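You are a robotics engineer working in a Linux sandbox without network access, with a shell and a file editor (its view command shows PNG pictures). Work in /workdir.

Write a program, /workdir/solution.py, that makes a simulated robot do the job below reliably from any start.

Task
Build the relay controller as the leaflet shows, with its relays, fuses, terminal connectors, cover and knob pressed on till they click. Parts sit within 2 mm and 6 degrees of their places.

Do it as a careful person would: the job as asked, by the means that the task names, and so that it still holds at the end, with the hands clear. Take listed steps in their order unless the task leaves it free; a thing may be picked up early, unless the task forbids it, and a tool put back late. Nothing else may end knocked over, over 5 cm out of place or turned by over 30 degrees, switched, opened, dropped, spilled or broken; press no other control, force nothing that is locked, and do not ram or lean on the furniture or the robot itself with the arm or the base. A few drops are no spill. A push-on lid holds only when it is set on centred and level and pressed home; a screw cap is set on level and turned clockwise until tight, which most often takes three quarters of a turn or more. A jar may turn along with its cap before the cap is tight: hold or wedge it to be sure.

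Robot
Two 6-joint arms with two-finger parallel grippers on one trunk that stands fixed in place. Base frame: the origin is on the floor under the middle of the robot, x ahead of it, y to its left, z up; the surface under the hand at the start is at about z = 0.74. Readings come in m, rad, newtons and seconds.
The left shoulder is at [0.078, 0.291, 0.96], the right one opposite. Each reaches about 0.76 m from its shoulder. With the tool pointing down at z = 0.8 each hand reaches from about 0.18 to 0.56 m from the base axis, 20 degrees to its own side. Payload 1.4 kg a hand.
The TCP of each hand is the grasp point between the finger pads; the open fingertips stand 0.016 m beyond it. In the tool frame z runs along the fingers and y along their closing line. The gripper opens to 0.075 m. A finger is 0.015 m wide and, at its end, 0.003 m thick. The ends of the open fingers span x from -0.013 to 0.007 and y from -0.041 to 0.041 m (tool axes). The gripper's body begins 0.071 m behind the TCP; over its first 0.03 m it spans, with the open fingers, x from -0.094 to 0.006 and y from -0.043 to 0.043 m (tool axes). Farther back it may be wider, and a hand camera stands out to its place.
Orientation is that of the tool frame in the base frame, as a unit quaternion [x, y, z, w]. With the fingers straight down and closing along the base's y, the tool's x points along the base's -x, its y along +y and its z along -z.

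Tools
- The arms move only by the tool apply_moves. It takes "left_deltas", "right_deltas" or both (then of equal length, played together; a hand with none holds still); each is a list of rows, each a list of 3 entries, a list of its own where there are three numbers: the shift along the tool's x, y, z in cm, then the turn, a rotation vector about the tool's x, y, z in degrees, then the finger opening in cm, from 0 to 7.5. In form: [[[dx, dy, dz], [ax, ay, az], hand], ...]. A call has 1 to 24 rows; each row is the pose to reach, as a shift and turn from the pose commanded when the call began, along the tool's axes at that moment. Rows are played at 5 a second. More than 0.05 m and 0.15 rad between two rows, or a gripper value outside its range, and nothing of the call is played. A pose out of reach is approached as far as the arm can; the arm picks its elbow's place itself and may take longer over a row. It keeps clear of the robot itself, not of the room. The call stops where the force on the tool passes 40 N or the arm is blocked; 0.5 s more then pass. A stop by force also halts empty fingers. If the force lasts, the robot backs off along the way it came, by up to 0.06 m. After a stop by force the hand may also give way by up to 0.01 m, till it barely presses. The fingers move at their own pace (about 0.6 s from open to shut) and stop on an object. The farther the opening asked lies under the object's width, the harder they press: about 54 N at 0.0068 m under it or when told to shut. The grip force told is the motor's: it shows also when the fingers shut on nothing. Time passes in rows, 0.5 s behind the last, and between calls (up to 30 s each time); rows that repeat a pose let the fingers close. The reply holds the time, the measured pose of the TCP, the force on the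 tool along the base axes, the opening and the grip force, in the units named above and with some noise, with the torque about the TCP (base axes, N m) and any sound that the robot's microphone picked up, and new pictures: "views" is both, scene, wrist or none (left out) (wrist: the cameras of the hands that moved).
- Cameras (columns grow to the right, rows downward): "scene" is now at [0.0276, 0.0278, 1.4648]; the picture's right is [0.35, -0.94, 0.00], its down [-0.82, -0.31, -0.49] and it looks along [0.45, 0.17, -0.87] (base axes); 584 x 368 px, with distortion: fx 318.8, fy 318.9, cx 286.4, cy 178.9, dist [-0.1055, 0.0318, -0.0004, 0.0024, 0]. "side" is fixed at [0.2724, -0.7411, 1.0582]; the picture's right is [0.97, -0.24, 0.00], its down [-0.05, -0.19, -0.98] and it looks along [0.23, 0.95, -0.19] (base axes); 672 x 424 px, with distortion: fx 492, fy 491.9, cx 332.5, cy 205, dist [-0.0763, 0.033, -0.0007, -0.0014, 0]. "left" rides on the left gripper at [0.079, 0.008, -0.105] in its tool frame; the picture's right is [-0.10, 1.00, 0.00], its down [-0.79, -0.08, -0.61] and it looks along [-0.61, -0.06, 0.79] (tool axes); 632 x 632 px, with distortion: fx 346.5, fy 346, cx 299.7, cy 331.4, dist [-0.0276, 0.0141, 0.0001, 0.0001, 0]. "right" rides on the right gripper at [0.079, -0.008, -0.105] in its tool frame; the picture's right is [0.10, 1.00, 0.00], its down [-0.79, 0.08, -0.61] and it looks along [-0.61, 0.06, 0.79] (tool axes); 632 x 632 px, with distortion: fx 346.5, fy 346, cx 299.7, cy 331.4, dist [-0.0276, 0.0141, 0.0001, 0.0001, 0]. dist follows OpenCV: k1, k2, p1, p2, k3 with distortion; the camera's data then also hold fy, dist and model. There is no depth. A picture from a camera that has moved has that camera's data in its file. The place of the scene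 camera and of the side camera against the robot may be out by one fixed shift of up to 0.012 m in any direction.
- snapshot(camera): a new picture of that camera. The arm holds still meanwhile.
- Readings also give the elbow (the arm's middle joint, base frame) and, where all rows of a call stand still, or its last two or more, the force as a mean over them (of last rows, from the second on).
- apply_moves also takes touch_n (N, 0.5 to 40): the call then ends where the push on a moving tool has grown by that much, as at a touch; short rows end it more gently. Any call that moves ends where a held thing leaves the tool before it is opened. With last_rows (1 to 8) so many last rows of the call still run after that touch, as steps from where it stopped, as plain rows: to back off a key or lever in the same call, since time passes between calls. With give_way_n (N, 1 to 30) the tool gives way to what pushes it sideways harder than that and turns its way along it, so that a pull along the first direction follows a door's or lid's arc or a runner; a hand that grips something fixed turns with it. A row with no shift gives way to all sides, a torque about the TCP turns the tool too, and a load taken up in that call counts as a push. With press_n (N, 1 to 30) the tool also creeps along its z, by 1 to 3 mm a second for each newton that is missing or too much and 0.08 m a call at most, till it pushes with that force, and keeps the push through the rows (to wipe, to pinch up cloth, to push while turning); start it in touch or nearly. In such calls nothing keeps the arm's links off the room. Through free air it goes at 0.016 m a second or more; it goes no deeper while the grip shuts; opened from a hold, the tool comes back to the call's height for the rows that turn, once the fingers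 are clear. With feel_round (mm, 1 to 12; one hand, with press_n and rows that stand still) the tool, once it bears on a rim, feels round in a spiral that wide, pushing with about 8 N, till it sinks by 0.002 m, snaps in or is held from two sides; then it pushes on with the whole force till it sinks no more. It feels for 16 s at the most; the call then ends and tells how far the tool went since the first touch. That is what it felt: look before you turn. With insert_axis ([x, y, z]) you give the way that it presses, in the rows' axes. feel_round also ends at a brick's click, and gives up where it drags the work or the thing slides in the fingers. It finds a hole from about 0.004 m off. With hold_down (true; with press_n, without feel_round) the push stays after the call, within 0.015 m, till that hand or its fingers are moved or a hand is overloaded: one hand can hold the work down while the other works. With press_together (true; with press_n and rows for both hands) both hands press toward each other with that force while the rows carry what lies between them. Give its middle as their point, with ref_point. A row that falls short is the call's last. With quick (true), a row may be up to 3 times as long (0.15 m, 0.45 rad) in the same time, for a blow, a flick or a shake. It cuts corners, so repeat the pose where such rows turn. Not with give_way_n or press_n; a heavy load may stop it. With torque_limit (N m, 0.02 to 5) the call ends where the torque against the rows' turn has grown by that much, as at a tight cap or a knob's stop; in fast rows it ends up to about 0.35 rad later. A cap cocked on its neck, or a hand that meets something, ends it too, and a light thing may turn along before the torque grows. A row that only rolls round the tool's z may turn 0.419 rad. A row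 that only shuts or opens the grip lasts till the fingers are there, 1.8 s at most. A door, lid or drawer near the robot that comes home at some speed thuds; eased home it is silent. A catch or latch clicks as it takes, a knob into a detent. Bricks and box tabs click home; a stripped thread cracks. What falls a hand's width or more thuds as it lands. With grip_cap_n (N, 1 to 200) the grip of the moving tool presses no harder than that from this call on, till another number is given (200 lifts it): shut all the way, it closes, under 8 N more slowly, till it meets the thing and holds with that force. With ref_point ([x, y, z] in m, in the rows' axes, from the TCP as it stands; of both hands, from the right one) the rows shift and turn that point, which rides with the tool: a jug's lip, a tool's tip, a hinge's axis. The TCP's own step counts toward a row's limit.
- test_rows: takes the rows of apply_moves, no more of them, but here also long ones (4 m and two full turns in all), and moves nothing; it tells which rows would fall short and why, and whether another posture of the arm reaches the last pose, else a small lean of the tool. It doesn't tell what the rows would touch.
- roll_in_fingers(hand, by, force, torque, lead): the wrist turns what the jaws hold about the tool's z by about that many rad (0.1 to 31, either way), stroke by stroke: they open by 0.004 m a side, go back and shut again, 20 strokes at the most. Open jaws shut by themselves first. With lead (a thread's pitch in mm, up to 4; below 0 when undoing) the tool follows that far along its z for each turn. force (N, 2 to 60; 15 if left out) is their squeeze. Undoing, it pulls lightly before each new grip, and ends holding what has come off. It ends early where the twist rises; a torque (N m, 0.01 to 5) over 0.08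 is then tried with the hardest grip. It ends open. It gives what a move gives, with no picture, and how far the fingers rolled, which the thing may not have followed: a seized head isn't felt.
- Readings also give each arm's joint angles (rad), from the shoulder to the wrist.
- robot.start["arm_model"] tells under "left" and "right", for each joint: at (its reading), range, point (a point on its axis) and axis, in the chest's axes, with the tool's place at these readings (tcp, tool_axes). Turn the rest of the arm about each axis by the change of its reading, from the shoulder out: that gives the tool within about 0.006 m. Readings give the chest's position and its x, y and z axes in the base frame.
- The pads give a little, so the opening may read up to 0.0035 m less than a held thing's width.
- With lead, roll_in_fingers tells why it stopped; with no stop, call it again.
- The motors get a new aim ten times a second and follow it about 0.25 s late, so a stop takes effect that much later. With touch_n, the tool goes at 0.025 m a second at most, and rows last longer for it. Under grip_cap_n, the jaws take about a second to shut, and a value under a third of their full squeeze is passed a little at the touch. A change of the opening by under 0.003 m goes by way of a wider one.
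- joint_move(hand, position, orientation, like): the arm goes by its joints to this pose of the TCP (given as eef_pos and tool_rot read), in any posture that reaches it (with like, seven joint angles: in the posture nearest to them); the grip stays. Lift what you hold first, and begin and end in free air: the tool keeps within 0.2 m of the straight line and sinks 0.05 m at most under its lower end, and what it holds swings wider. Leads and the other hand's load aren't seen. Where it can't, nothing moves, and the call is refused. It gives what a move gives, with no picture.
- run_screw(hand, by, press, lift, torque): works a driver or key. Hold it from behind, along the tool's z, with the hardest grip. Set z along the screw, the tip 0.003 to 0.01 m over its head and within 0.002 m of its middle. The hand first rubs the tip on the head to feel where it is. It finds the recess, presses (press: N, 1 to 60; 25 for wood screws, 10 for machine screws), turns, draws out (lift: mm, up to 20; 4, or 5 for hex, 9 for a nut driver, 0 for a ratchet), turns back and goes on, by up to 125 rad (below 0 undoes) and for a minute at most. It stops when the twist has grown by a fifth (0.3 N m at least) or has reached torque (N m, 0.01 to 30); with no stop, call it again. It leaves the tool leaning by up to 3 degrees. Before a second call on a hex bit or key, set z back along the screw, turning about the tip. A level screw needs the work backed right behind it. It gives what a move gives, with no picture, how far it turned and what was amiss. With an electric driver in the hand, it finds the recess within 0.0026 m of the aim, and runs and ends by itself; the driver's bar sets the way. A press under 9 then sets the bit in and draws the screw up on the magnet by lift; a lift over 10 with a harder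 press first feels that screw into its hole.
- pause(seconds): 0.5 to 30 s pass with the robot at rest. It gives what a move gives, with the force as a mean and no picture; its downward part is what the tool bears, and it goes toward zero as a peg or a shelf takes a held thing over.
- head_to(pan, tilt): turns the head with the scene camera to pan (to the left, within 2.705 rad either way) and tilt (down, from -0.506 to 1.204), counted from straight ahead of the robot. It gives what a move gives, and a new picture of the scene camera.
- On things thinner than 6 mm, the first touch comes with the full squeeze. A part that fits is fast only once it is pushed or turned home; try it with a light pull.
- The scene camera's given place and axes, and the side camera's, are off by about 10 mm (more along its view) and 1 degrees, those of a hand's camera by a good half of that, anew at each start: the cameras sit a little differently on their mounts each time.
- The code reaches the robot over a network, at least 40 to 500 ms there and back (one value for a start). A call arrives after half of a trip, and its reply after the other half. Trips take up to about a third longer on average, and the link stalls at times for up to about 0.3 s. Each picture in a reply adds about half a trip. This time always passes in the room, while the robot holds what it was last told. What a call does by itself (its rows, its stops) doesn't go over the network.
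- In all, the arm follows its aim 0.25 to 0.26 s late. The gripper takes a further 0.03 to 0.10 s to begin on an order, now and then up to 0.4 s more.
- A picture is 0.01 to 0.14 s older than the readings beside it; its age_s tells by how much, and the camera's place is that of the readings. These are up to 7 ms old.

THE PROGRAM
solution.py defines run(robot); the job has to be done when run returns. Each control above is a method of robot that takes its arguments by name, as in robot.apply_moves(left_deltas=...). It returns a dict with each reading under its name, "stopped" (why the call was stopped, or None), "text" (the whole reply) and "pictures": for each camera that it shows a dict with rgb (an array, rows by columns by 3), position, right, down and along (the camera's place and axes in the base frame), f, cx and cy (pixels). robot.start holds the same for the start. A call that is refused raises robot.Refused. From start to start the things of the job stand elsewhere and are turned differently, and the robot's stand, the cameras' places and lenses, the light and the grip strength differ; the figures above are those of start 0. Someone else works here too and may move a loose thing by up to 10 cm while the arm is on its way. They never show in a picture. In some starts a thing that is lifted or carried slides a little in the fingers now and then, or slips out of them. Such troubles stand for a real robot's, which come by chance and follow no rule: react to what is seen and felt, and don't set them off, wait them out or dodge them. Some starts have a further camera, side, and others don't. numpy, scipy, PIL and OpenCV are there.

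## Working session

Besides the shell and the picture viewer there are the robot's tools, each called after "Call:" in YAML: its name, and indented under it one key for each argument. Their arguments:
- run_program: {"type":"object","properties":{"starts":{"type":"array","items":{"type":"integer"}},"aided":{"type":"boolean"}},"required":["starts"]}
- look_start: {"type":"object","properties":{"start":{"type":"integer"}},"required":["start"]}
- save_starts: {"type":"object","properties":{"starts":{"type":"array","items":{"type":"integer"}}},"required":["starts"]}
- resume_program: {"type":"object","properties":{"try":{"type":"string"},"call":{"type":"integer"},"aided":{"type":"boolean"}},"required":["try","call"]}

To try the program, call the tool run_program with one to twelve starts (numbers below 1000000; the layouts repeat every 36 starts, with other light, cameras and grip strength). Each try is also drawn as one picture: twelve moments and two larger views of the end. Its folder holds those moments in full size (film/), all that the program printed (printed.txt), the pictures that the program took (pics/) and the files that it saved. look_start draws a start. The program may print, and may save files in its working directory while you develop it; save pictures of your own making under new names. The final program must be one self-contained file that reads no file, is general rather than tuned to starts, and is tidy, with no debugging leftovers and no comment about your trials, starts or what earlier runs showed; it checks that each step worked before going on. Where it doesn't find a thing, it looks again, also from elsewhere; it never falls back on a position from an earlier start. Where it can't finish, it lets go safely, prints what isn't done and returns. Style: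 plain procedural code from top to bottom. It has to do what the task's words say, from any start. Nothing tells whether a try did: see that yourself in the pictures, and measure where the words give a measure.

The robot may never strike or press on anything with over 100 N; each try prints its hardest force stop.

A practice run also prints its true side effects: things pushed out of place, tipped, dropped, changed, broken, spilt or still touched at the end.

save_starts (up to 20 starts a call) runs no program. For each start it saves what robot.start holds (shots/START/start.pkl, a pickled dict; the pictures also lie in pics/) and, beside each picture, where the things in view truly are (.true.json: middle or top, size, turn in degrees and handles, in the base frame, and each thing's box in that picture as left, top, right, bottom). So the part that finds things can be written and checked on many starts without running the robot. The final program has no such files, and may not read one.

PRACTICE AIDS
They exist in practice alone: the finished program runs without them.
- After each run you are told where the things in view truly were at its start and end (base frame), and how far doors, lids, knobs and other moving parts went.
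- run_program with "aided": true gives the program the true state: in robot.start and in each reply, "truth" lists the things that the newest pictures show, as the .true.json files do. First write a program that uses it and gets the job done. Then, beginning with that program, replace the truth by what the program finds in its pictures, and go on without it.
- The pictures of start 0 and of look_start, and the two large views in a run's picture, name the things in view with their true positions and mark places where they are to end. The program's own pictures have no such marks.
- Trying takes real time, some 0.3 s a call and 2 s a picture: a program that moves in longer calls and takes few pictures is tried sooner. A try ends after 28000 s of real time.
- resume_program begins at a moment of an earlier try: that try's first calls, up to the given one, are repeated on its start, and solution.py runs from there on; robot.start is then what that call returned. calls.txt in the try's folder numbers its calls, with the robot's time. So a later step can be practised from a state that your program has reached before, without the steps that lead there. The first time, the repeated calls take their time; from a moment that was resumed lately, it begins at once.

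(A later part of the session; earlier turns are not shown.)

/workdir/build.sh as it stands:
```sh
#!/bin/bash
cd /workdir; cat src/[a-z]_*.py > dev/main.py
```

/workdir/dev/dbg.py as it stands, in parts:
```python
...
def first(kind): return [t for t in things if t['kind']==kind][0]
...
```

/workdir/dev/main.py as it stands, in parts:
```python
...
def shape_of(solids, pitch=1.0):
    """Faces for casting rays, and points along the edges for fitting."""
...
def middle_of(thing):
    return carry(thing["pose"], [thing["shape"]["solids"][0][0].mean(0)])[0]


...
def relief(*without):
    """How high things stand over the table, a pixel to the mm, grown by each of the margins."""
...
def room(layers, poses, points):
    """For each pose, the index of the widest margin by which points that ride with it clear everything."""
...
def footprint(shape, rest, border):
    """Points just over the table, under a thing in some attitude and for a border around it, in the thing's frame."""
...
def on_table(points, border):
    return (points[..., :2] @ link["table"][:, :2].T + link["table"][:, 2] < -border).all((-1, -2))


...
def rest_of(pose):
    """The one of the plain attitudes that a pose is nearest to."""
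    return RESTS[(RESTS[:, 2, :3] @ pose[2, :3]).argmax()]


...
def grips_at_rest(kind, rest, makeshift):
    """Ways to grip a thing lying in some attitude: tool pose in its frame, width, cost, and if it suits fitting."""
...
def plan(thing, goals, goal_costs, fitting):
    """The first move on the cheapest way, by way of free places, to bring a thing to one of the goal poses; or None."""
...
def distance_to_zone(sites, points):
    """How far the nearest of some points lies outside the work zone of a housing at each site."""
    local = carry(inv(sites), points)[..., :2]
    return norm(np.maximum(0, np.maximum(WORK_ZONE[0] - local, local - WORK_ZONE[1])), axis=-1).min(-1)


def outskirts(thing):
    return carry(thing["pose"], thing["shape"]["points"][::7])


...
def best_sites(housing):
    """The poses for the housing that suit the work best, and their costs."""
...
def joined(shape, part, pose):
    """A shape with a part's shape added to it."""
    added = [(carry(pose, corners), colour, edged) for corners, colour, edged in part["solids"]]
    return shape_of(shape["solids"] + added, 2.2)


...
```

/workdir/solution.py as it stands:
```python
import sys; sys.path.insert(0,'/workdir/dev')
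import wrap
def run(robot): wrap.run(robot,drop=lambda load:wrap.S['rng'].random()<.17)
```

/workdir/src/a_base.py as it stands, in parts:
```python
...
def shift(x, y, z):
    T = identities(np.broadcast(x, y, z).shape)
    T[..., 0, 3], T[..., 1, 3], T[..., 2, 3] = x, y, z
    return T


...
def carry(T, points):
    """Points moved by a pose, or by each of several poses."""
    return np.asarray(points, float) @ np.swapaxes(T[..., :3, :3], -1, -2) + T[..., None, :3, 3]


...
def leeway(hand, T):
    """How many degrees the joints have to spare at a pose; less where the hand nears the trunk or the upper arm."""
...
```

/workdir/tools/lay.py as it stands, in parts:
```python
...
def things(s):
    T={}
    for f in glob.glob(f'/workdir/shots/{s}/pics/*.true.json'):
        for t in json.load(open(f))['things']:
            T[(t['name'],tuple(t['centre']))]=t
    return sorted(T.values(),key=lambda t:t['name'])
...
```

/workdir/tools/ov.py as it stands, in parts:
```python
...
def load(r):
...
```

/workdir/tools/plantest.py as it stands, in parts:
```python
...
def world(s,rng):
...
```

```bash
cd /workdir; export OMP_NUM_THREADS=1; cat > tools/stress.py <<'E'
"""Planner under disturbances: a part is moved by 3-10 cm to a free spot; is there a plan?"""
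import sys,glob,os,time; sys.path[:0]=['/workdir/tools','/workdir/dev']
import plantest as P
from plantest import *
import pickle
def leaflet_of(run):
    st=sorted(glob.glob(f'/workdir/runs/{run}/state*.pkl'),key=lambda s:int(s.split('state')[-1][:-4]))[0]
    a,t,l,*_=pickle.load(open(st,'rb'));c=[x for x in t if x['kind']=='leaflet'][0]['shape']['solids'][0][0][::2,:2]
    lv=np.array([0,12,25,50,80,120,170,240])
    steps=[(np.array([(x+lo/2,y,z) for x,y in c for z in(0,hi)]),WHITE,True) for lo,hi in zip(lv,lv[1:])]
    return dict(kind='leaflet',shape=shape_of(steps,3),pose=shift(0,0,TABLE_Z)),l['table']
for run in sys.argv[1:]:
    s=int(run.split('start')[1])%36;rng=np.random.default_rng(s+100);world(s,rng)
    L,link['table']=leaflet_of(run);things[:]=[t for t in things if t['kind']!='leaflet']+[L]
    H=first('housing');sites,c=best_sites(H);H['pose']=sites[0];H['shape']=joined(H['shape'],SHAPES['board'],STEPS[0][0][1][0])
    things[:]=[t for t in things if t['kind']!='board' and (t is H or t['kind'] in('tray','leaflet') or distance_to_zone(sites[0],outskirts(t))>0)]
    n=bad=0;seats={k:v for st in STEPS for k,v in st}
    for t in [t for t in things if t['kind'] in PAINTS and t['pose'][2,3]<750]*2:
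        old=t['pose'];lay=relief(t)
        for _ in range(30):
            a=rng.uniform(0,6.3);T=shift(*(rng.uniform(40,100)*np.array([np.cos(a),np.sin(a)])),0)@old
            foot=footprint(t['shape'],rest_of(T),3)
            if room(lay,T[None],foot)[0]>=2 and on_table(carry(T,foot),10): break
        else: continue
        t['pose']=T;n+=1
        if plan(t,H['pose']@seats[t['kind']],np.zeros(len(seats[t['kind']])),True) is None:
            bad+=1;m=middle_of(t);d=sorted((round(norm((outskirts(o)-m)[:,:2],axis=1).min()),o['kind']) for o in things if o is not t)[:2]
            gs=np.array([g[0] for g in grips_at_rest(t['kind'],rest_of(T),True)]);lw=max(leeway(h,T@gs).max() for h in SIDE)
            print('  ',run[4:],t['kind'],m[:2].round(),'up' if T[2,2]>.5 else 'lying',d,'lee',round(lw),flush=True)
        t['pose']=old
    print(run,n,bad,flush=True)
E
R=$(ls runs | grep '^04[25]_'); (timeout 570 python tools/stress.py $(echo "$R" | head -12) > /tmp/s1.txt 2>&1 & timeout 570 python tools/stress.py $(echo "$R" | tail -12) > /tmp/s2.txt 2>&1; wait); cat /tmp/s1.txt /tmp/s2.txt | grep -v '^04'; cat /tmp/s1.txt /tmp/s2.txt | grep '^04' | awk '{n+=$2;b+=$3}END{print NR,n,b}'
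```

```text
24 574 0
```

```bash
cd /workdir; export OMP_NUM_THREADS=1; python tools/wrapfmt.py src/*.py; ./build.sh; awk 'length>120' dev/main.py | wc -l; python -m pyflakes dev/main.py 2>&1 | head; cp devsol.py solution.py; cat solution.py
```

```text
0
python3.13: No module named pyflakes
import sys; sys.path.insert(0,'/workdir/dev')
import wrap
def run(robot): wrap.run(robot)
```

Call:
run_program:
  starts: [287,288,289,290,291,292,293,294,295,296,297,298]
  aided: true

```text
start 287: the program ran to its end; ended at 1617 s after 809 calls; force stops 0; side effects: none; picture: runs/049_start287/film.png
truly, at the start (base frame, m): grey controller housing middle [0.432, 0.363, 0.751], turned 16.0 degrees; green controller board middle [0.267, 0.585, 0.768], turned -120.0 degrees; blue plug-in relay middle [0.493, 0.076, 0.747], turned -115.0 degrees; blue plug-in relay middle [0.292, 0.282, 0.756], turned -61.0 degrees; blue plug-in relay middle [0.509, -0.022, 0.756], turned 62.0 degrees; blue plug-in relay middle [0.496, -0.183, 0.756], turned -49.0 degrees; yellow blade fuse middle [0.536, 0.204, 0.744], turned 13.0 degrees; red blade fuse middle [0.528, 0.101, 0.744], turned 22.0 degrees; green terminal connector middle [0.335, 0.189, 0.752], turned -109.0 degrees; green terminal connector middle [0.25, 0.167, 0.752], turned 27.0 degrees; green terminal connector middle [0.223, 0.052, 0.752], turned -110.0 degrees; orange terminal connector middle [0.465, 0.196, 0.752], turned 103.0 degrees; grey terminal connector middle [0.403, -0.154, 0.752], turned -13.0 degrees; grey controller cover middle [0.46, 0.553, 0.758], turned 170.0 degrees; black knob middle [0.251, 0.335, 0.748], turned -104.0 degrees; white parts tray middle [0.372, 0.008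, 0.746], turned -90.0 degrees
truly, at the end (base frame, m): grey controller housing middle [0.416, 0.402, 0.751], turned -75.0 degrees; green controller board middle [0.416, 0.403, 0.777], turned -75.0 degrees; blue plug-in relay middle [0.404, 0.446, 0.768], turned -76.0 degrees; blue plug-in relay middle [0.399, 0.466, 0.768], turned -76.0 degrees; blue plug-in relay middle [0.41, 0.426, 0.768], turned -76.0 degrees; yellow blade fuse middle [0.421, 0.383, 0.766], turned 105.0 degrees; red blade fuse middle [0.426, 0.367, 0.766], turned 105.0 degrees; green terminal connector middle [0.376, 0.392, 0.764], turned -75.0 degrees; green terminal connector middle [0.365, 0.437, 0.764], turned -76.0 degrees; green terminal connector middle [0.388, 0.348, 0.764], turned -75.0 degrees; orange terminal connector middle [0.444, 0.458, 0.764], turned -75.0 degrees; grey terminal connector middle [0.463, 0.384, 0.764], turned -75.0 degrees; grey controller cover middle [0.416, 0.402, 0.775], turned -75.0 degrees; black knob middle [0.432, 0.342, 0.802], turned 170.0 degrees
fitted: board
fitted: relay
fitted: relay
fitted: relay
fitted: relay
fitted: yellow fuse
fitted: red fuse
fitted: green connector
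fitted: green connector
fitted: green connector
fitted: grey connector
fitted: orange connector
fitted: cover
fitted: knob
calls 809 clock 1616.9 cpu 71

start 288: the program ran to its end; ended at 1608 s after 754 calls; force stops 0; side effects: none; picture: runs/049_start288/film.png
truly, at the start (base frame, m): grey controller housing middle [0.635, 0.064, 0.751], turned -89.0 degrees; green controller board middle [0.426, 0.338, 0.768], turned -98.0 degrees; blue plug-in relay middle [0.549, 0.192, 0.756], turned 84.0 degrees; blue plug-in relay middle [0.466, -0.038, 0.756], turned -150.0 degrees; blue plug-in relay middle [0.403, 0.007, 0.756], turned -129.0 degrees; blue plug-in relay middle [0.301, -0.06, 0.756], turned 55.0 degrees; yellow blade fuse middle [0.35, -0.044, 0.744], turned 165.0 degrees; red blade fuse middle [0.51, 0.061, 0.744], turned 147.0 degrees; green terminal connector middle [0.345, 0.139, 0.752], turned -16.0 degrees; green terminal connector middle [0.407, -0.041, 0.752], turned 36.0 degrees; green terminal connector middle [0.472, 0.156, 0.752], turned 38.0 degrees; orange terminal connector middle [0.611, -0.083, 0.752], turned -130.0 degrees; grey terminal connector middle [0.349, 0.037, 0.752], turned -105.0 degrees; grey controller cover middle [0.725, 0.279, 0.758], turned 169.0 degrees; black knob middle [0.594, 0.215, 0.748], turned 177.0 degrees; white parts tray middle [0.48, -0.2, 0.746], turned -90.0 degrees
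truly, at the end (base frame, m): grey controller housing middle [0.399, 0.545, 0.751], turned 125.0 degrees; green controller board middle [0.399, 0.546, 0.777], turned 125.0 degrees; blue plug-in relay middle [0.413, 0.526, 0.768], turned 125.0 degrees; blue plug-in relay middle [0.401, 0.543, 0.768], turned 125.0 degrees; blue plug-in relay middle [0.425, 0.509, 0.768], turned 125.0 degrees; blue plug-in relay middle [0.438, 0.492, 0.768], turned 125.0 degrees; yellow blade fuse middle [0.388, 0.562, 0.766], turned -55.0 degrees; red blade fuse middle [0.378, 0.576, 0.767], turned -55.0 degrees; green terminal connector middle [0.459, 0.532, 0.764], turned 125.0 degrees; green terminal connector middle [0.406, 0.607, 0.764], turned 125.0 degrees; green terminal connector middle [0.433, 0.569, 0.764], turned 125.0 degrees; orange terminal connector middle [0.392, 0.485, 0.764], turned 125.0 degrees; grey terminal connector middle [0.349, 0.547, 0.764], turned 125.0 degrees; grey controller cover middle [0.399, 0.545, 0.775], turned 125.0 degrees; black knob middle [0.363, 0.597, 0.802], turned -32.0 degrees
fitted: board
fitted: relay
fitted: relay
fitted: relay
fitted: relay
fitted: yellow fuse
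fitted: red fuse
fitted: green connector
fitted: green connector
fitted: green connector
fitted: grey connector
fitted: orange connector
fitted: cover
fitted: knob
calls 754 clock 1608.2 cpu 64

start 289: the program ran to its end; ended at 1420 s after 776 calls; force stops 0; side effects: none; picture: runs/049_start289/film.png
truly, at the start (base frame, m): grey controller housing middle [0.338, 0.082, 0.751], turned 3.0 degrees; green controller board middle [0.309, 0.383, 0.768], turned -157.0 degrees; blue plug-in relay middle [0.225, 0.194, 0.756], turned -27.0 degrees; blue plug-in relay middle [0.589, 0.189, 0.756], turned 19.0 degrees; blue plug-in relay middle [0.352, -0.013, 0.756], turned -139.0 degrees; blue plug-in relay middle [0.514, -0.226, 0.756], turned 93.0 degrees; yellow blade fuse middle [0.296, 0.259, 0.744], turned 30.0 degrees; red blade fuse middle [0.556, -0.125, 0.744], turned 161.0 degrees; green terminal connector middle [0.53, 0.148, 0.752], turned -133.0 degrees; green terminal connector middle [0.468, 0.115, 0.752], turned -143.0 degrees; green terminal connector middle [0.564, 0.077, 0.752], turned -144.0 degrees; orange terminal connector middle [0.395, -0.005, 0.752], turned 126.0 degrees; grey terminal connector middle [0.373, -0.311, 0.752], turned 158.0 degrees; grey controller cover middle [0.489, 0.343, 0.758], turned 77.0 degrees; black knob middle [0.565, 0.282, 0.748], turned -163.0 degrees; white parts tray middle [0.38, -0.15, 0.746], turned -90.0 degrees
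truly, at the end (base frame, m): grey controller housing middle [0.302, 0.594, 0.751], turned 138.0 degrees; green controller board middle [0.302, 0.594, 0.777], turned 138.0 degrees; blue plug-in relay middle [0.351, 0.55, 0.768], turned 138.0 degrees; blue plug-in relay middle [0.319, 0.578, 0.768], turned 138.0 degrees; blue plug-in relay middle [0.335, 0.564, 0.768], turned 138.0 degrees; blue plug-in relay middle [0.304, 0.592, 0.768], turned 138.0 degrees; yellow blade fuse middle [0.287, 0.608, 0.766], turned -42.0 degrees; red blade fuse middle [0.274, 0.619, 0.766], turned -42.0 degrees; green terminal connector middle [0.329, 0.625, 0.764], turned 138.0 degrees; green terminal connector middle [0.363, 0.594, 0.764], turned 139.0 degrees; green terminal connector middle [0.295, 0.656, 0.764], turned 138.0 degrees; orange terminal connector middle [0.308, 0.533, 0.764], turned 138.0 degrees; grey terminal connector middle [0.252, 0.584, 0.764], turned 137.0 degrees; grey controller cover middle [0.302, 0.594, 0.775], turned 138.0 degrees; black knob middle [0.255, 0.637, 0.802], turned -59.0 degrees
fitted: board
fitted: relay
fitted: relay
fitted: relay
fitted: relay
fitted: yellow fuse
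fitted: red fuse
fitted: green connector
fitted: green connector
fitted: green connector
fitted: grey connector
fitted: orange connector
fitted: cover
fitted: knob
calls 776 clock 1419.6 cpu 68

start 290: the program ran to its end; ended at 1536 s after 780 calls; force stops 0; side effects: none; picture: runs/049_start290/film.png
truly, at the start (base frame, m): grey controller housing middle [0.428, 0.057, 0.751], turned -92.0 degrees; green controller board middle [0.333, 0.436, 0.768], turned -91.0 degrees; blue plug-in relay middle [0.563, -0.068, 0.756], turned 1.0 degrees; blue plug-in relay middle [0.228, -0.002, 0.756], turned -67.0 degrees; blue plug-in relay middle [0.59, -0.152, 0.756], turned 47.0 degrees; blue plug-in relay middle [0.319, -0.044, 0.756], turned -126.0 degrees; yellow blade fuse middle [0.438, -0.382, 0.744], turned -52.0 degrees; red blade fuse middle [0.238, -0.24, 0.744], turned -125.0 degrees; green terminal connector middle [0.28, 0.112, 0.752], turned -17.0 degrees; green terminal connector middle [0.24, -0.094, 0.752], turned 172.0 degrees; green terminal connector middle [0.345, 0.082, 0.752], turned -67.0 degrees; orange terminal connector middle [0.528, -0.032, 0.752], turned -119.0 degrees; grey terminal connector middle [0.557, 0.013, 0.752], turned 99.0 degrees; grey controller cover middle [0.527, 0.274, 0.758], turned -22.0 degrees; black knob middle [0.564, 0.172, 0.748], turned 4.0 degrees; white parts tray middle [0.38, -0.2, 0.746], turned -90.0 degrees
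truly, at the end (base frame, m): grey controller housing middle [0.417, 0.165, 0.751], turned -112.0 degrees; green controller board middle [0.417, 0.165, 0.777], turned -112.0 degrees; blue plug-in relay middle [0.427, 0.188, 0.768], turned -113.0 degrees; blue plug-in relay middle [0.443, 0.227, 0.768], turned -112.0 degrees; blue plug-in relay middle [0.419, 0.168, 0.768], turned -112.0 degrees; blue plug-in relay middle [0.435, 0.207, 0.768], turned -113.0 degrees; yellow blade fuse middle [0.41, 0.147, 0.766], turned 68.0 degrees; red blade fuse middle [0.403, 0.131, 0.766], turned 68.0 degrees; green terminal connector middle [0.379, 0.181, 0.764], turned -113.0 degrees; green terminal connector middle [0.362, 0.138, 0.764], turned -111.0 degrees; green terminal connector middle [0.397, 0.224, 0.764], turned -113.0 degrees; orange terminal connector middle [0.473, 0.193, 0.764], turned -113.0 degrees; grey terminal connector middle [0.444, 0.122, 0.764], turned -112.0 degrees; grey controller cover middle [0.417, 0.165, 0.775], turned -112.0 degrees; black knob middle [0.394, 0.107, 0.802], turned -109.0 degrees
fitted: board
fitted: relay
fitted: relay
fitted: relay
fitted: relay
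fitted: yellow fuse
fitted: red fuse
fitted: green connector
fitted: green connector
fitted: green connector
fitted: grey connector
fitted: orange connector
fitted: cover
fitted: knob
calls 780 clock 1535.7 cpu 68

start 291: the program ran to its end; ended at 1616 s after 805 calls; force stops 0; side effects: none; picture: runs/049_start291/film.png
truly, at the start (base frame, m): grey controller housing middle [0.364, 0.178, 0.751], turned -163.0 degrees; green controller board middle [0.301, 0.413, 0.768], turned 12.0 degrees; blue plug-in relay middle [0.504, 0.141, 0.756], turned 128.0 degrees; blue plug-in relay middle [0.561, -0.181, 0.756], turned 27.0 degrees; blue plug-in relay middle [0.275, 0.056, 0.756], turned 64.0 degrees; blue plug-in relay middle [0.548, 0.039, 0.756], turned -134.0 degrees; yellow blade fuse middle [0.314, -0.388, 0.744], turned -161.0 degrees; red blade fuse middle [0.465, 0.03, 0.744], turned 65.0 degrees; green terminal connector middle [0.407, -0.417, 0.752], turned 138.0 degrees; green terminal connector middle [0.257, -0.246, 0.752], turned 85.0 degrees; green terminal connector middle [0.373, -0.005, 0.752], turned 42.0 degrees; orange terminal connector middle [0.239, -0.147, 0.752], turned 101.0 degrees; grey terminal connector middle [0.518, -0.233, 0.752], turned -153.0 degrees; grey controller cover middle [0.455, 0.422, 0.758], turned 75.0 degrees; black knob middle [0.264, 0.312, 0.748], turned -134.0 degrees; white parts tray middle [0.38, -0.2, 0.746], turned -90.0 degrees
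truly, at the end (base frame, m): grey controller housing middle [0.386, 0.16, 0.751], turned 67.0 degrees; green controller board middle [0.386, 0.16, 0.777], turned 67.0 degrees; blue plug-in relay middle [0.369, 0.119, 0.768], turned 67.0 degrees; blue plug-in relay middle [0.385, 0.158, 0.768], turned 66.0 degrees; blue plug-in relay middle [0.36, 0.099, 0.768], turned 67.0 degrees; blue plug-in relay middle [0.377, 0.138, 0.768], turned 67.0 degrees; yellow blade fuse middle [0.394, 0.179, 0.766], turned -113.0 degrees; red blade fuse middle [0.401, 0.194, 0.766], turned -113.0 degrees; green terminal connector middle [0.442, 0.187, 0.764], turned 68.0 degrees; green terminal connector middle [0.424, 0.144, 0.764], turned 66.0 degrees; green terminal connector middle [0.406, 0.102, 0.764], turned 67.0 degrees; orange terminal connector middle [0.33, 0.134, 0.764], turned 68.0 degrees; grey terminal connector middle [0.36, 0.204, 0.764], turned 66.0 degrees; grey controller cover middle [0.386, 0.16, 0.775], turned 67.0 degrees; black knob middle [0.411, 0.218, 0.802], turned -113.0 degrees
fitted: board
fitted: relay
fitted: relay
fitted: relay
fitted: relay
fitted: yellow fuse
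fitted: red fuse
fitted: green connector
fitted: green connector
fitted: green connector
fitted: grey connector
fitted: orange connector
fitted: cover
fitted: knob
calls 805 clock 1616.1 cpu 69

start 292: the program ran to its end; ended at 1569 s after 832 calls; force stops 0; side effects: none; picture: runs/049_start292/film.png
truly, at the start (base frame, m): grey controller housing middle [0.569, 0.32, 0.751], turned -4.0 degrees; green controller board middle [0.369, 0.426, 0.768], turned -179.0 degrees; blue plug-in relay middle [0.411, 0.105, 0.756], turned -170.0 degrees; blue plug-in relay middle [0.315, -0.015, 0.756], turned -141.0 degrees; blue plug-in relay middle [0.531, 0.078, 0.747], turned -67.0 degrees; blue plug-in relay middle [0.64, 0.137, 0.756], turned 106.0 degrees; yellow blade fuse middle [0.347, -0.223, 0.744], turned 122.0 degrees; red blade fuse middle [0.612, 0.061, 0.744], turned -104.0 degrees; green terminal connector middle [0.708, -0.029, 0.752], turned -45.0 degrees; green terminal connector middle [0.601, -0.229, 0.752], turned -13.0 degrees; green terminal connector middle [0.486, 0.146, 0.752], turned 74.0 degrees; orange terminal connector middle [0.33, 0.209, 0.752], turned 128.0 degrees; grey terminal connector middle [0.318, 0.073, 0.752], turned 117.0 degrees; grey controller cover middle [0.447, 0.205, 0.758], turned -178.0 degrees; black knob middle [0.603, 0.483, 0.748], turned 6.0 degrees; white parts tray middle [0.48, -0.05, 0.746], turned -90.0 degrees
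truly, at the end (base frame, m): grey controller housing middle [0.372, 0.45, 0.751], turned 116.0 degrees; green controller board middle [0.372, 0.45, 0.777], turned 116.0 degrees; blue plug-in relay middle [0.401, 0.391, 0.768], turned 116.0 degrees; blue plug-in relay middle [0.392, 0.409, 0.768], turned 116.0 degrees; blue plug-in relay middle [0.382, 0.428, 0.768], turned 116.0 degrees; blue plug-in relay middle [0.373, 0.447, 0.768], turned 116.0 degrees; yellow blade fuse middle [0.363, 0.468, 0.766], turned -64.0 degrees; red blade fuse middle [0.356, 0.483, 0.766], turned -64.0 degrees; green terminal connector middle [0.408, 0.468, 0.764], turned 116.0 degrees; green terminal connector middle [0.388, 0.509, 0.764], turned 116.0 degrees; green terminal connector middle [0.429, 0.427, 0.764], turned 116.0 degrees; orange terminal connector middle [0.355, 0.391, 0.764], turned 117.0 degrees; grey terminal connector middle [0.322, 0.459, 0.764], turned 116.0 degrees; grey controller cover middle [0.372, 0.45, 0.775], turned 116.0 degrees; black knob middle [0.344, 0.507, 0.802], turned 132.0 degrees
fitted: board
fitted: relay
fitted: relay
fitted: relay
fitted: relay
fitted: yellow fuse
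fitted: red fuse
fitted: green connector
fitted: green connector
fitted: green connector
fitted: grey connector
fitted: orange connector
fitted: cover
fitted: knob
calls 832 clock 1568.5 cpu 79

start 293: the program ran to its end; ended at 1427 s after 738 calls; force stops 0; side effects: none; picture: runs/049_start293/film.png
truly, at the start (base frame, m): grey controller housing middle [0.42, 0.161, 0.751], turned 73.0 degrees; green controller board middle [0.341, 0.484, 0.768], turned 119.0 degrees; blue plug-in relay middle [0.232, -0.084, 0.756], turned 90.0 degrees; blue plug-in relay middle [0.271, 0.005, 0.756], turned -110.0 degrees; blue plug-in relay middle [0.591, 0.218, 0.756], turned 153.0 degrees; blue plug-in relay middle [0.532, -0.018, 0.756], turned 167.0 degrees; yellow blade fuse middle [0.281, 0.197, 0.744], turned -65.0 degrees; red blade fuse middle [0.268, -0.08, 0.744], turned -10.0 degrees; green terminal connector middle [0.262, 0.089, 0.752], turned 15.0 degrees; green terminal connector middle [0.251, 0.132, 0.752], turned 43.0 degrees; green terminal connector middle [0.493, -0.283, 0.752], turned -167.0 degrees; orange terminal connector middle [0.309, 0.107, 0.752], turned 126.0 degrees; grey terminal connector middle [0.245, -0.2, 0.752], turned 159.0 degrees; grey controller cover middle [0.351, 0.329, 0.758], turned -180.0 degrees; black knob middle [0.531, 0.315, 0.748], turned 158.0 degrees; white parts tray middle [0.38, -0.1, 0.746], turned -90.0 degrees
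truly, at the end (base frame, m): grey controller housing middle [0.438, 0.125, 0.751], turned 65.0 degrees; green controller board middle [0.438, 0.125, 0.777], turned 65.0 degrees; blue plug-in relay middle [0.419, 0.084, 0.768], turned 64.0 degrees; blue plug-in relay middle [0.41, 0.065, 0.768], turned 64.0 degrees; blue plug-in relay middle [0.428, 0.103, 0.768], turned 65.0 degrees; blue plug-in relay middle [0.437, 0.122, 0.768], turned 64.0 degrees; yellow blade fuse middle [0.447, 0.143, 0.766], turned -115.0 degrees; red blade fuse middle [0.454, 0.158, 0.767], turned 65.0 degrees; green terminal connector middle [0.475, 0.107, 0.764], turned 65.0 degrees; green terminal connector middle [0.455, 0.066, 0.764], turned 65.0 degrees; green terminal connector middle [0.495, 0.149, 0.764], turned 65.0 degrees; orange terminal connector middle [0.381, 0.101, 0.764], turned 66.0 degrees; grey terminal connector middle [0.414, 0.169, 0.764], turned 64.0 degrees; grey controller cover middle [0.438, 0.125, 0.775], turned 65.0 degrees; black knob middle [0.465, 0.182, 0.802], turned -149.0 degrees
fitted: board
fitted: relay
fitted: relay
fitted: relay
fitted: relay
fitted: yellow fuse
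fitted: red fuse
fitted: green connector
fitted: green connector
fitted: green connector
fitted: grey connector
fitted: orange connector
fitted: cover
fitted: knob
calls 738 clock 1426.7 cpu 68

start 294: the program ran to its end; ended at 1743 s after 851 calls; force stops 0; side effects: none; picture: runs/049_start294/film.png
truly, at the start (base frame, m): grey controller housing middle [0.437, 0.178, 0.751], turned -91.0 degrees; green controller board middle [0.379, 0.589, 0.768], turned 69.0 degrees; blue plug-in relay middle [0.609, -0.043, 0.756], turned 158.0 degrees; blue plug-in relay middle [0.332, -0.231, 0.756], turned -86.0 degrees; blue plug-in relay middle [0.599, -0.201, 0.756], turned -30.0 degrees; blue plug-in relay middle [0.546, 0.222, 0.756], turned 79.0 degrees; yellow blade fuse middle [0.254, 0.045, 0.744], turned -108.0 degrees; red blade fuse middle [0.324, 0.236, 0.744], turned 175.0 degrees; green terminal connector middle [0.307, 0.028, 0.752], turned -93.0 degrees; green terminal connector middle [0.654, -0.095, 0.752], turned 73.0 degrees; green terminal connector middle [0.302, -0.086, 0.752], turned -127.0 degrees; orange terminal connector middle [0.325, -0.2, 0.752], turned 81.0 degrees; grey terminal connector middle [0.28, -0.238, 0.752], turned -40.0 degrees; grey controller cover middle [0.425, 0.348, 0.758], turned 1.0 degrees; black knob middle [0.611, 0.19, 0.748], turned -139.0 degrees; white parts tray middle [0.43, -0.1, 0.746], turned -90.0 degrees
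truly, at the end (base frame, m): grey controller housing middle [0.447, 0.204, 0.751], turned -106.0 degrees; green controller board middle [0.446, 0.204, 0.777], turned -106.0 degrees; blue plug-in relay middle [0.453, 0.227, 0.768], turned -107.0 degrees; blue plug-in relay middle [0.458, 0.248, 0.768], turned -106.0 degrees; blue plug-in relay middle [0.447, 0.207, 0.768], turned -106.0 degrees; blue plug-in relay middle [0.464, 0.268, 0.768], turned -106.0 degrees; yellow blade fuse middle [0.441, 0.185, 0.766], turned 74.0 degrees; red blade fuse middle [0.436, 0.169, 0.766], turned 74.0 degrees; green terminal connector middle [0.419, 0.26, 0.764], turned -106.0 degrees; green terminal connector middle [0.394, 0.171, 0.764], turned -105.0 degrees; green terminal connector middle [0.407, 0.215, 0.764], turned -106.0 degrees; orange terminal connector middle [0.498, 0.237, 0.764], turned -106.0 degrees; grey terminal connector middle [0.478, 0.164, 0.764], turned -106.0 degrees; grey controller cover middle [0.447, 0.204, 0.775], turned -106.0 degrees; black knob middle [0.429, 0.144, 0.802], turned 58.0 degrees
fitted: board
fitted: relay
fitted: relay
fitted: relay
fitted: relay
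fitted: yellow fuse
fitted: red fuse
fitted: green connector
fitted: green connector
fitted: green connector
fitted: grey connector
fitted: orange connector
fitted: cover
fitted: knob
calls 851 clock 1742.5 cpu 81

start 295: the program ran to its end; ended at 1578 s after 828 calls; force stops 0; side effects: none; picture: runs/049_start295/film.png
truly, at the start (base frame, m): grey controller housing middle [0.469, 0.28, 0.751], turned -178.0 degrees; green controller board middle [0.288, 0.461, 0.768], turned -96.0 degrees; blue plug-in relay middle [0.266, 0.051, 0.747], turned 76.0 degrees; blue plug-in relay middle [0.594, 0.196, 0.756], turned 14.0 degrees; blue plug-in relay middle [0.382, 0.165, 0.756], turned 44.0 degrees; blue plug-in relay middle [0.546, -0.132, 0.756], turned -47.0 degrees; yellow blade fuse middle [0.302, 0.252, 0.744], turned -112.0 degrees; red blade fuse middle [0.526, 0.121, 0.744], turned -165.0 degrees; green terminal connector middle [0.595, 0.058, 0.752], turned 11.0 degrees; green terminal connector middle [0.234, -0.05, 0.752], turned -66.0 degrees; green terminal connector middle [0.46, -0.218, 0.752], turned 17.0 degrees; orange terminal connector middle [0.374, 0.095, 0.747], turned -98.0 degrees; grey terminal connector middle [0.289, 0.172, 0.752], turned -143.0 degrees; grey controller cover middle [0.52, 0.606, 0.758], turned -19.0 degrees; black knob middle [0.6, 0.424, 0.748], turned 97.0 degrees; white parts tray middle [0.38, -0.05, 0.746], turned -90.0 degrees
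truly, at the end (base frame, m): grey controller housing middle [0.422, 0.305, 0.751], turned 90.0 degrees; green controller board middle [0.423, 0.305, 0.777], turned 90.0 degrees; blue plug-in relay middle [0.422, 0.239, 0.768], turned 89.0 degrees; blue plug-in relay middle [0.422, 0.28, 0.768], turned 90.0 degrees; blue plug-in relay middle [0.422, 0.26, 0.768], turned 89.0 degrees; blue plug-in relay middle [0.423, 0.301, 0.768], turned 89.0 degrees; yellow blade fuse middle [0.423, 0.325, 0.766], turned -90.0 degrees; red blade fuse middle [0.423, 0.342, 0.766], turned -90.0 degrees; green terminal connector middle [0.464, 0.304, 0.764], turned 90.0 degrees; green terminal connector middle [0.463, 0.258, 0.764], turned 90.0 degrees; green terminal connector middle [0.464, 0.35, 0.764], turned 90.0 degrees; orange terminal connector middle [0.381, 0.259, 0.764], turned 90.0 degrees; grey terminal connector middle [0.382, 0.335, 0.764], turned 89.0 degrees; grey controller cover middle [0.422, 0.305, 0.775], turned 90.0 degrees; black knob middle [0.423, 0.368, 0.802], turned 82.0 degrees
fitted: board
fitted: relay
fitted: relay
fitted: relay
fitted: relay
fitted: yellow fuse
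fitted: red fuse
fitted: green connector
fitted: green connector
fitted: green connector
fitted: grey connector
fitted: orange connector
fitted: cover
fitted: knob
calls 828 clock 1577.5 cpu 71

start 296: the program ran to its end; ended at 1420 s after 739 calls; force stops 1, the hardest at 40 N; side effects: none; picture: runs/049_start296/film.png
truly, at the start (base frame, m): grey controller housing middle [0.503, 0.178, 0.751], turned 159.0 degrees; green controller board middle [0.368, 0.445, 0.768], turned -30.0 degrees; blue plug-in relay middle [0.623, -0.003, 0.756], turned 1.0 degrees; blue plug-in relay middle [0.587, -0.241, 0.756], turned -23.0 degrees; blue plug-in relay middle [0.286, -0.114, 0.756], turned -19.0 degrees; blue plug-in relay middle [0.357, 0.108, 0.756], turned 154.0 degrees; yellow blade fuse middle [0.279, 0.06, 0.744], turned 69.0 degrees; red blade fuse middle [0.448, 0.036, 0.744], turned 51.0 degrees; green terminal connector middle [0.585, -0.014, 0.752], turned 33.0 degrees; green terminal connector middle [0.247, 0.127, 0.752], turned 67.0 degrees; green terminal connector middle [0.407, -0.239, 0.752], turned 132.0 degrees; orange terminal connector middle [0.301, -0.021, 0.752], turned -135.0 degrees; grey terminal connector middle [0.353, 0.166, 0.752], turned -30.0 degrees; grey controller cover middle [0.595, 0.504, 0.758], turned 59.0 degrees; black knob middle [0.281, 0.246, 0.748], turned 31.0 degrees; white parts tray middle [0.43, -0.1, 0.746], turned -90.0 degrees
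truly, at the end (base frame, m): grey controller housing middle [0.483, 0.257, 0.751], turned -96.0 degrees; green controller board middle [0.483, 0.256, 0.777], turned -96.0 degrees; blue plug-in relay middle [0.486, 0.28, 0.768], turned -97.0 degrees; blue plug-in relay middle [0.484, 0.259, 0.768], turned -97.0 degrees; blue plug-in relay middle [0.489, 0.301, 0.768], turned -97.0 degrees; blue plug-in relay middle [0.491, 0.322, 0.768], turned -96.0 degrees; yellow blade fuse middle [0.481, 0.236, 0.766], turned 84.0 degrees; red blade fuse middle [0.479, 0.22, 0.766], turned 84.0 degrees; green terminal connector middle [0.443, 0.261, 0.764], turned -96.0 degrees; green terminal connector middle [0.448, 0.307, 0.764], turned -97.0 degrees; green terminal connector middle [0.438, 0.215, 0.764], turned -96.0 degrees; orange terminal connector middle [0.529, 0.297, 0.764], turned -97.0 degrees; grey terminal connector middle [0.521, 0.222, 0.764], turned -96.0 degrees; grey controller cover middle [0.483, 0.257, 0.775], turned -96.0 degrees; black knob middle [0.476, 0.194, 0.802], turned -98.0 degrees
fitted: board
fitted: relay
fitted: relay
fitted: relay
fitted: relay
fitted: yellow fuse
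fitted: red fuse
fitted: green connector
fitted: green connector
fitted: green connector
fitted: grey connector
fitted: orange connector
fitted: cover
fitted: knob
calls 739 clock 1419.5 cpu 65

start 297: the program ran to its end; ended at 1435 s after 722 calls; force stops 0; side effects: none; picture: runs/049_start297/film.png
truly, at the start (base frame, m): grey controller housing middle [0.397, 0.261, 0.751], turned 177.0 degrees; green controller board middle [0.38, 0.526, 0.768], turned 130.0 degrees; blue plug-in relay middle [0.564, -0.027, 0.756], turned 42.0 degrees; blue plug-in relay middle [0.484, 0.11, 0.756], turned -31.0 degrees; blue plug-in relay middle [0.275, -0.129, 0.756], turned 125.0 degrees; blue plug-in relay middle [0.405, 0.079, 0.756], turned 173.0 degrees; yellow blade fuse middle [0.292, 0.063, 0.744], turned -133.0 degrees; red blade fuse middle [0.308, -0.25, 0.744], turned 97.0 degrees; green terminal connector middle [0.35, 0.095, 0.752], turned 2.0 degrees; green terminal connector middle [0.418, 0.126, 0.752], turned 73.0 degrees; green terminal connector middle [0.489, -0.237, 0.752], turned 19.0 degrees; orange terminal connector middle [0.56, -0.112, 0.752], turned 127.0 degrees; grey terminal connector middle [0.524, 0.218, 0.752], turned -130.0 degrees; grey controller cover middle [0.579, 0.409, 0.758], turned -61.0 degrees; black knob middle [0.256, 0.419, 0.748], turned -68.0 degrees; white parts tray middle [0.43, -0.1, 0.746], turned -90.0 degrees
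truly, at the end (base frame, m): grey controller housing middle [0.41, 0.336, 0.751], turned -85.0 degrees; green controller board middle [0.41, 0.335, 0.777], turned -85.0 degrees; blue plug-in relay middle [0.41, 0.338, 0.768], turned -85.0 degrees; blue plug-in relay middle [0.406, 0.38, 0.768], turned -85.0 degrees; blue plug-in relay middle [0.408, 0.36, 0.768], turned -85.0 degrees; blue plug-in relay middle [0.404, 0.401, 0.768], turned -84.0 degrees; yellow blade fuse middle [0.411, 0.315, 0.766], turned 95.0 degrees; red blade fuse middle [0.413, 0.299, 0.766], turned 95.0 degrees; green terminal connector middle [0.365, 0.378, 0.764], turned -85.0 degrees; green terminal connector middle [0.369, 0.332, 0.764], turned -85.0 degrees; green terminal connector middle [0.373, 0.286, 0.764], turned -85.0 degrees; orange terminal connector middle [0.447, 0.385, 0.764], turned -85.0 degrees; grey terminal connector middle [0.453, 0.309, 0.764], turned -85.0 degrees; grey controller cover middle [0.41, 0.336, 0.775], turned -85.0 degrees; black knob middle [0.415, 0.273, 0.802], turned -167.0 degrees
fitted: board
fitted: relay
fitted: relay
fitted: relay
fitted: relay
fitted: yellow fuse
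fitted: red fuse
fitted: green connector
fitted: green connector
fitted: green connector
fitted: grey connector
fitted: orange connector
fitted: cover
fitted: knob
calls 722 clock 1435.4 cpu 65

start 298: the program ran to its end; ended at 1660 s after 769 calls; force stops 0; side effects: none; picture: runs/049_start298/film.png
truly, at the start (base frame, m): grey controller housing middle [0.389, 0.173, 0.751], turned 66.0 degrees; green controller board middle [0.273, 0.383, 0.768], turned 77.0 degrees; blue plug-in relay middle [0.588, -0.05, 0.756], turned 111.0 degrees; blue plug-in relay middle [0.236, -0.186, 0.756], turned -109.0 degrees; blue plug-in relay middle [0.338, -0.238, 0.756], turned -140.0 degrees; blue plug-in relay middle [0.583, 0.0, 0.756], turned -24.0 degrees; yellow blade fuse middle [0.504, -0.226, 0.744], turned 128.0 degrees; red blade fuse middle [0.482, 0.008, 0.749], turned -174.0 degrees; green terminal connector middle [0.553, 0.217, 0.752], turned -39.0 degrees; green terminal connector middle [0.256, -0.128, 0.752], turned -61.0 degrees; green terminal connector middle [0.308, 0.039, 0.752], turned 97.0 degrees; orange terminal connector middle [0.253, -0.031, 0.752], turned -142.0 degrees; grey terminal connector middle [0.249, 0.106, 0.752], turned -55.0 degrees; grey controller cover middle [0.374, 0.573, 0.758], turned -10.0 degrees; black knob middle [0.432, 0.319, 0.748], turned 90.0 degrees; white parts tray middle [0.38, -0.1, 0.746], turned -90.0 degrees
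truly, at the end (base frame, m): grey controller housing middle [0.389, 0.173, 0.751], turned 66.0 degrees; green controller board middle [0.389, 0.173, 0.777], turned 66.0 degrees; blue plug-in relay middle [0.388, 0.17, 0.768], turned 66.0 degrees; blue plug-in relay middle [0.362, 0.113, 0.768], turned 66.0 degrees; blue plug-in relay middle [0.379, 0.151, 0.768], turned 66.0 degrees; blue plug-in relay middle [0.371, 0.132, 0.768], turned 66.0 degrees; yellow blade fuse middle [0.398, 0.191, 0.766], turned -114.0 degrees; red blade fuse middle [0.405, 0.206, 0.766], turned -114.0 degrees; green terminal connector middle [0.446, 0.198, 0.764], turned 66.0 degrees; green terminal connector middle [0.427, 0.156, 0.764], turned 65.0 degrees; green terminal connector middle [0.408, 0.114, 0.764], turned 65.0 degrees; orange terminal connector middle [0.333, 0.148, 0.764], turned 65.0 degrees; grey terminal connector middle [0.365, 0.217, 0.764], turned 65.0 degrees; grey controller cover middle [0.389, 0.173, 0.775], turned 66.0 degrees; black knob middle [0.416, 0.23, 0.802], turned 171.0 degrees
fitted: board
fitted: relay
fitted: relay
fitted: relay
fitted: relay
fitted: yellow fuse
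fitted: red fuse
fitted: green connector
fitted: green connector
fitted: green connector
fitted: grey connector
fitted: orange connector
fitted: cover
fitted: knob
calls 769 clock 1659.5 cpu 70
```

```bash
cd /workdir; export OMP_NUM_THREADS=1; grep -c "snap" runs/049_start*/log.txt | sed 's/runs.049_//;s/.log.txt//' | tr '\n' ' '; python - <<'E'
import sys; sys.path[:0]=['/workdir/tools']
import ov
v,_=ov.load('049_start287')
last=None
for n in sorted(v):
    T=v[n][2] or []
    r=[(t['centre'],t['tilt']) for t in T if 'relay' in t['name'] and t['centre'][2]>.76 and t['centre'][2]<.78]
    if len(r)==4: last=(n,r)
print('\n',last)
E
grep -n -B14 -A8 "stopped" runs/049_start296/log.txt | cut -c1-200; grep -n -B7 -A5 "stopped" runs/049_start296/moves.txt | cut -c1-220
```

```text
start287:13 start288:13 start289:13 start290:13 start291:13 start292:13 start293:13 start294:13 start295:13 start296:13 start297:13 start298:13 
 (808, [([0.404, 0.446, 0.768], 0), ([0.399, 0.466, 0.768], 0), ([0.41, 0.426, 0.768], 0), ([0.415, 0.406, 0.768], 0)])
78-  65  147.4   locate board
79-  65  147.4     inspect <board (343.4,448.3,741.6 y-28.4)> 0
80-  67  151.2         fit view67 board share 0.83 (341.6,452.5,742.3 y-28.1 t0.2) [-3.6  2.8  0.7  0.   0.2  0.3]
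81-  67  151.2         fit view67 cover share 0.98 (565.3,517.0,742.1 y60.2 t0.3) [2.9 5.4 2.1 0.2 0.1 0. ]
82-  67  151.2         fit view67 housing share 0.70 (466.8,265.7,738.9 y-95.6 t0.2) [-4.9  0.2 -1.1  0.2 -0.1  0.1]
83-  67  151.2       notice view67 -> [<board (341.6,452.5,741.6 y-28.1)> <cover (565.3,517.0,740.0 y60.2)> <housing (466.8,265.7,740.0 y-95.6)>]  
84-  67  151.2     = True  
85-  67  151.2   = <board (341.6,452.5,741.6 y-28.1)>  
86-  67  151.2   plan <board (341.6,452.5,741.6 y-28.1)> -> [left w34 grip[0. 0. 0.]@[-0.7  0.  18.7] ->(466.8,265.7,750.6 y-95.6) cost 0 goal 0 margins [10  6]]  
87-  67  151.2   take <board (341.6,452.5,741.6 y-28.1)>
88-  71  160.4       refit view71 board share 0.80 (339.6,451.6,740.8 y-28.2 t0.4) [-1.4 -1.8 -0.8  0.   0.4 -0.2]
89-  75  168.7   = True  
90-  75  168.7   insert left
91-  75  168.7     approach 
92:  76  168.7       !! {'stopped': 'stopped in row 10 (left hand): the held thing left the tool; the commanded pose is now the measured one'} [-1.  -0.2  0.2]
93-  76  171.2       lost left -> None  
94-  76  171.2     = False  
95-  76  171.2   = False  
96-  76  171.2   locate housing
97-  76  171.2     inspect <housing (466.8,265.7,740.0 y-95.6)> 0
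98-  78  174.1         fit view78 cover share 0.99 (567.8,512.7,740.2 y60.3 t0.3) [-2.5 -4.3  0.2  0.3  0.2  0.1]
99-  78  174.1         fit view78 housing share 0.86 (465.8,261.5,740.1 y-95.6 t0.2) [ 4.3 -0.6  0.1  0.  -0.2 -0. ]
100-  78  174.1         fit view78 board share 0.05 (350.8,418.4,746.7 y-38.7 t0.7) [ 1.  -5.5  5.1  0.6 -0.4  1.7]
--
679- 628 1223.2   = True  
680- 628 1223.2 = None  
681- 628 1223.2 CHECKPOINT 628
682- 628 1223.2 mount cover
683- 628 1223.2   locate cover
684- 628 1223.2     inspect <cover (563.5,517.0,740.0 y59.6)> 0
685- 631 1228.4         fit view631 cover share 1.00 (568.7,518.4,741.4 y60.3 t0.3) [ 3.8 -3.7  1.4  0.2 -0.1  0.8]
686- 631 1228.4       notice view631 -> [<cover (568.7,518.4,740.0 y60.3)>]  
687- 631 1228.4     = True  
688- 631 1228.4   = <cover (568.7,518.4,740.0 y60.3)>  
689- 631 1228.4   plan <cover (568.7,518.4,740.0 y60.3)> -> [left w54 grip[  0. -20.   0.]@[-3.   0.  40.1] ->(462.3,264.9,756.0 y-95.2) cost 0 goal 0 margins [10  6]]  
690- 631 1228.4   take <cover (568.7,518.4,740.0 y60.3)>
691- 636 1237.0       refit view636 cover share 0.31 (582.0,519.1,742.5 y60.4 t0.3) [  7.2 -11.2   2.5   0.2  -0.2   0.1]
692- 640 1240.5       refit view640 cover share 0.92 (577.3,522.6,742.5 y60.5 t0.4) [ 8.  -5.4  2.5  0.2 -0.4  0.2]
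693: 641 1240.5     !! {'stopped': 'stopped in row 10 (left hand): the force on the tool passed its limit at 40 N (the readings are from after the stop); the commanded pose is now the measured one'} [
694- 641 1243.5   = False  
695- 641 1243.5   locate cover
696- 641 1243.5     inspect <cover (568.7,518.4,740.0 y60.3)> 1
697- 645 1248.1         fit view645 cover share 0.99 (572.2,516.1,740.2 y60.4 t0.2) [-0.2 -4.1  0.2  0.  -0.2  0.1]
698- 645 1248.1       notice view645 -> [<cover (572.2,516.1,740.0 y60.4)>]  
699- 645 1248.1     = True  
700- 645 1248.1   = <cover (572.2,516.1,740.0 y60.4)>  
701- 645 1248.1   plan <cover (572.2,516.1,740.0 y60.4)> -> [left w54 grip[  0. -32.   0.]@[-4.2  0.  39.6] ->(331.0,514.0,740.0 y-30.0) cost 0 goal None margins [10 10]]  
43-68 155.0 left rows 12 F[-1.3  0.3 -0.1] gap 52.0 pos [368.7 459.7 842.6] 
44-69 157.7 left rows 10 F[-0.1  0.2  0.5] gap 52.0 pos [369.6 454.9 808.1] 
45-70 160.4 left rows 10 F[-1.2  0.4  0.1] gap 52.0 pos [366.5 454.7 788. ] 
46-72 163.1 left rows 8 F[-0.5 -0.5  0.5] gap 52.0 pos [368.8 456.2 777.9] 
47-73 165.4 left rows 8 F[ 1.8 -0.7  0.1] gap 52.0 pos [369.8 457.5 769. ] 
48-74 167.1 left rows 5 F[-0.3 -0.5  0.8] gap 52.0 pos [367.7 457.2 763.8] 
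49-75 168.7 left rows 4 F[ 0.3 -0.2  2.4] gap 34.3 pos [367.3 457.5 763.2] 
50:76 171.2 left rows 18 F[-1.  -0.2  0.2] gap 0.3 pos [380.8 425.6 858.6] {'stopped': 'stopped in row 10 (left hand): the held thing left the tool; the commanded pose is now the measured one'}
51-77 174.1 left rows 9 F[1.1 0.7 0.3] gap 74.8 pos [430.4 265.7 907.6] 
52-79 177.8 left rows 9 F[ 0.7  0.  -0.2] gap 74.8 pos [311.7 429.  909.7] 
53-81 181.7 left rows 12 F[-1.3  0.4  0.7] gap 51.7 pos [366.7 458.1 842.9] 
54-82 184.4 left rows 10 F[-4.  -0.5  0.4] gap 51.7 pos [366.  453.8 805.5] 
55-83 187.3 left rows 10 F[-0.1  0.4  0. ] gap 51.7 pos [368.  455.  789.9] 
--
500-629 1225.3 left rows 4 F[ 0.4  0.3 -0.3] gap 23.2 pos [527.7 296.8 848.1] 
501-630 1228.4 left rows 12 F[ 1.1 -0.3 -0.6] gap 74.7 pos [502.2 480.8 915.7] 
502-632 1231.3 left rows 9 F[-1.3  0.  -0.6] gap 72.3 pos [566.8 508.5 856. ] 
503-633 1232.4 left rows 2 F[-7.7 -2.6 -1. ] gap 72.3 pos [586.  512.4 856.3] 
504-634 1235.1 left rows 10 F[-0.6 -1.8 -1. ] gap 72.3 pos [587.5 507.7 817.5] 
505-635 1237.0 left rows 6 F[ 5.6  2.3 -0.9] gap 72.3 pos [592.7 510.5 814.9] 
506-637 1238.5 left rows 2 F[ 6.2  1.7 -0.1] gap 72.3 pos [583.  510.6 849.6] 
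507:641 1243.5 left rows 10 F[ 2.4  0.7 -0.7] gap 72.3 pos [604.  517.  845.7] {'stopped': 'stopped in row 10 (left hand): the force on the tool passed its limit at 40 N (the readings are from after the stop); the comman
508-642 1245.8 left rows 8 F[7.7 1.2 1. ] gap 74.8 pos [542.1 433.3 899.2] 
509-643 1247.0 left rows 2 F[6.3 1.4 1.3] gap 74.8 pos [554.5 434.4 933.1] 
510-644 1248.1 left rows 2 F[2.8 0.2 0.5] gap 74.8 pos [546.9 433.1 914.5] 
511-646 1250.8 left rows 7 F[-1.2 -0.1 -0.5] gap 72.2 pos [565.8 492.8 851. ] 
512-647 1251.9 left rows 2 F[-5.1 -1.9 -1.4] gap 72.2 pos [593.2 508.8 844.6] 
```

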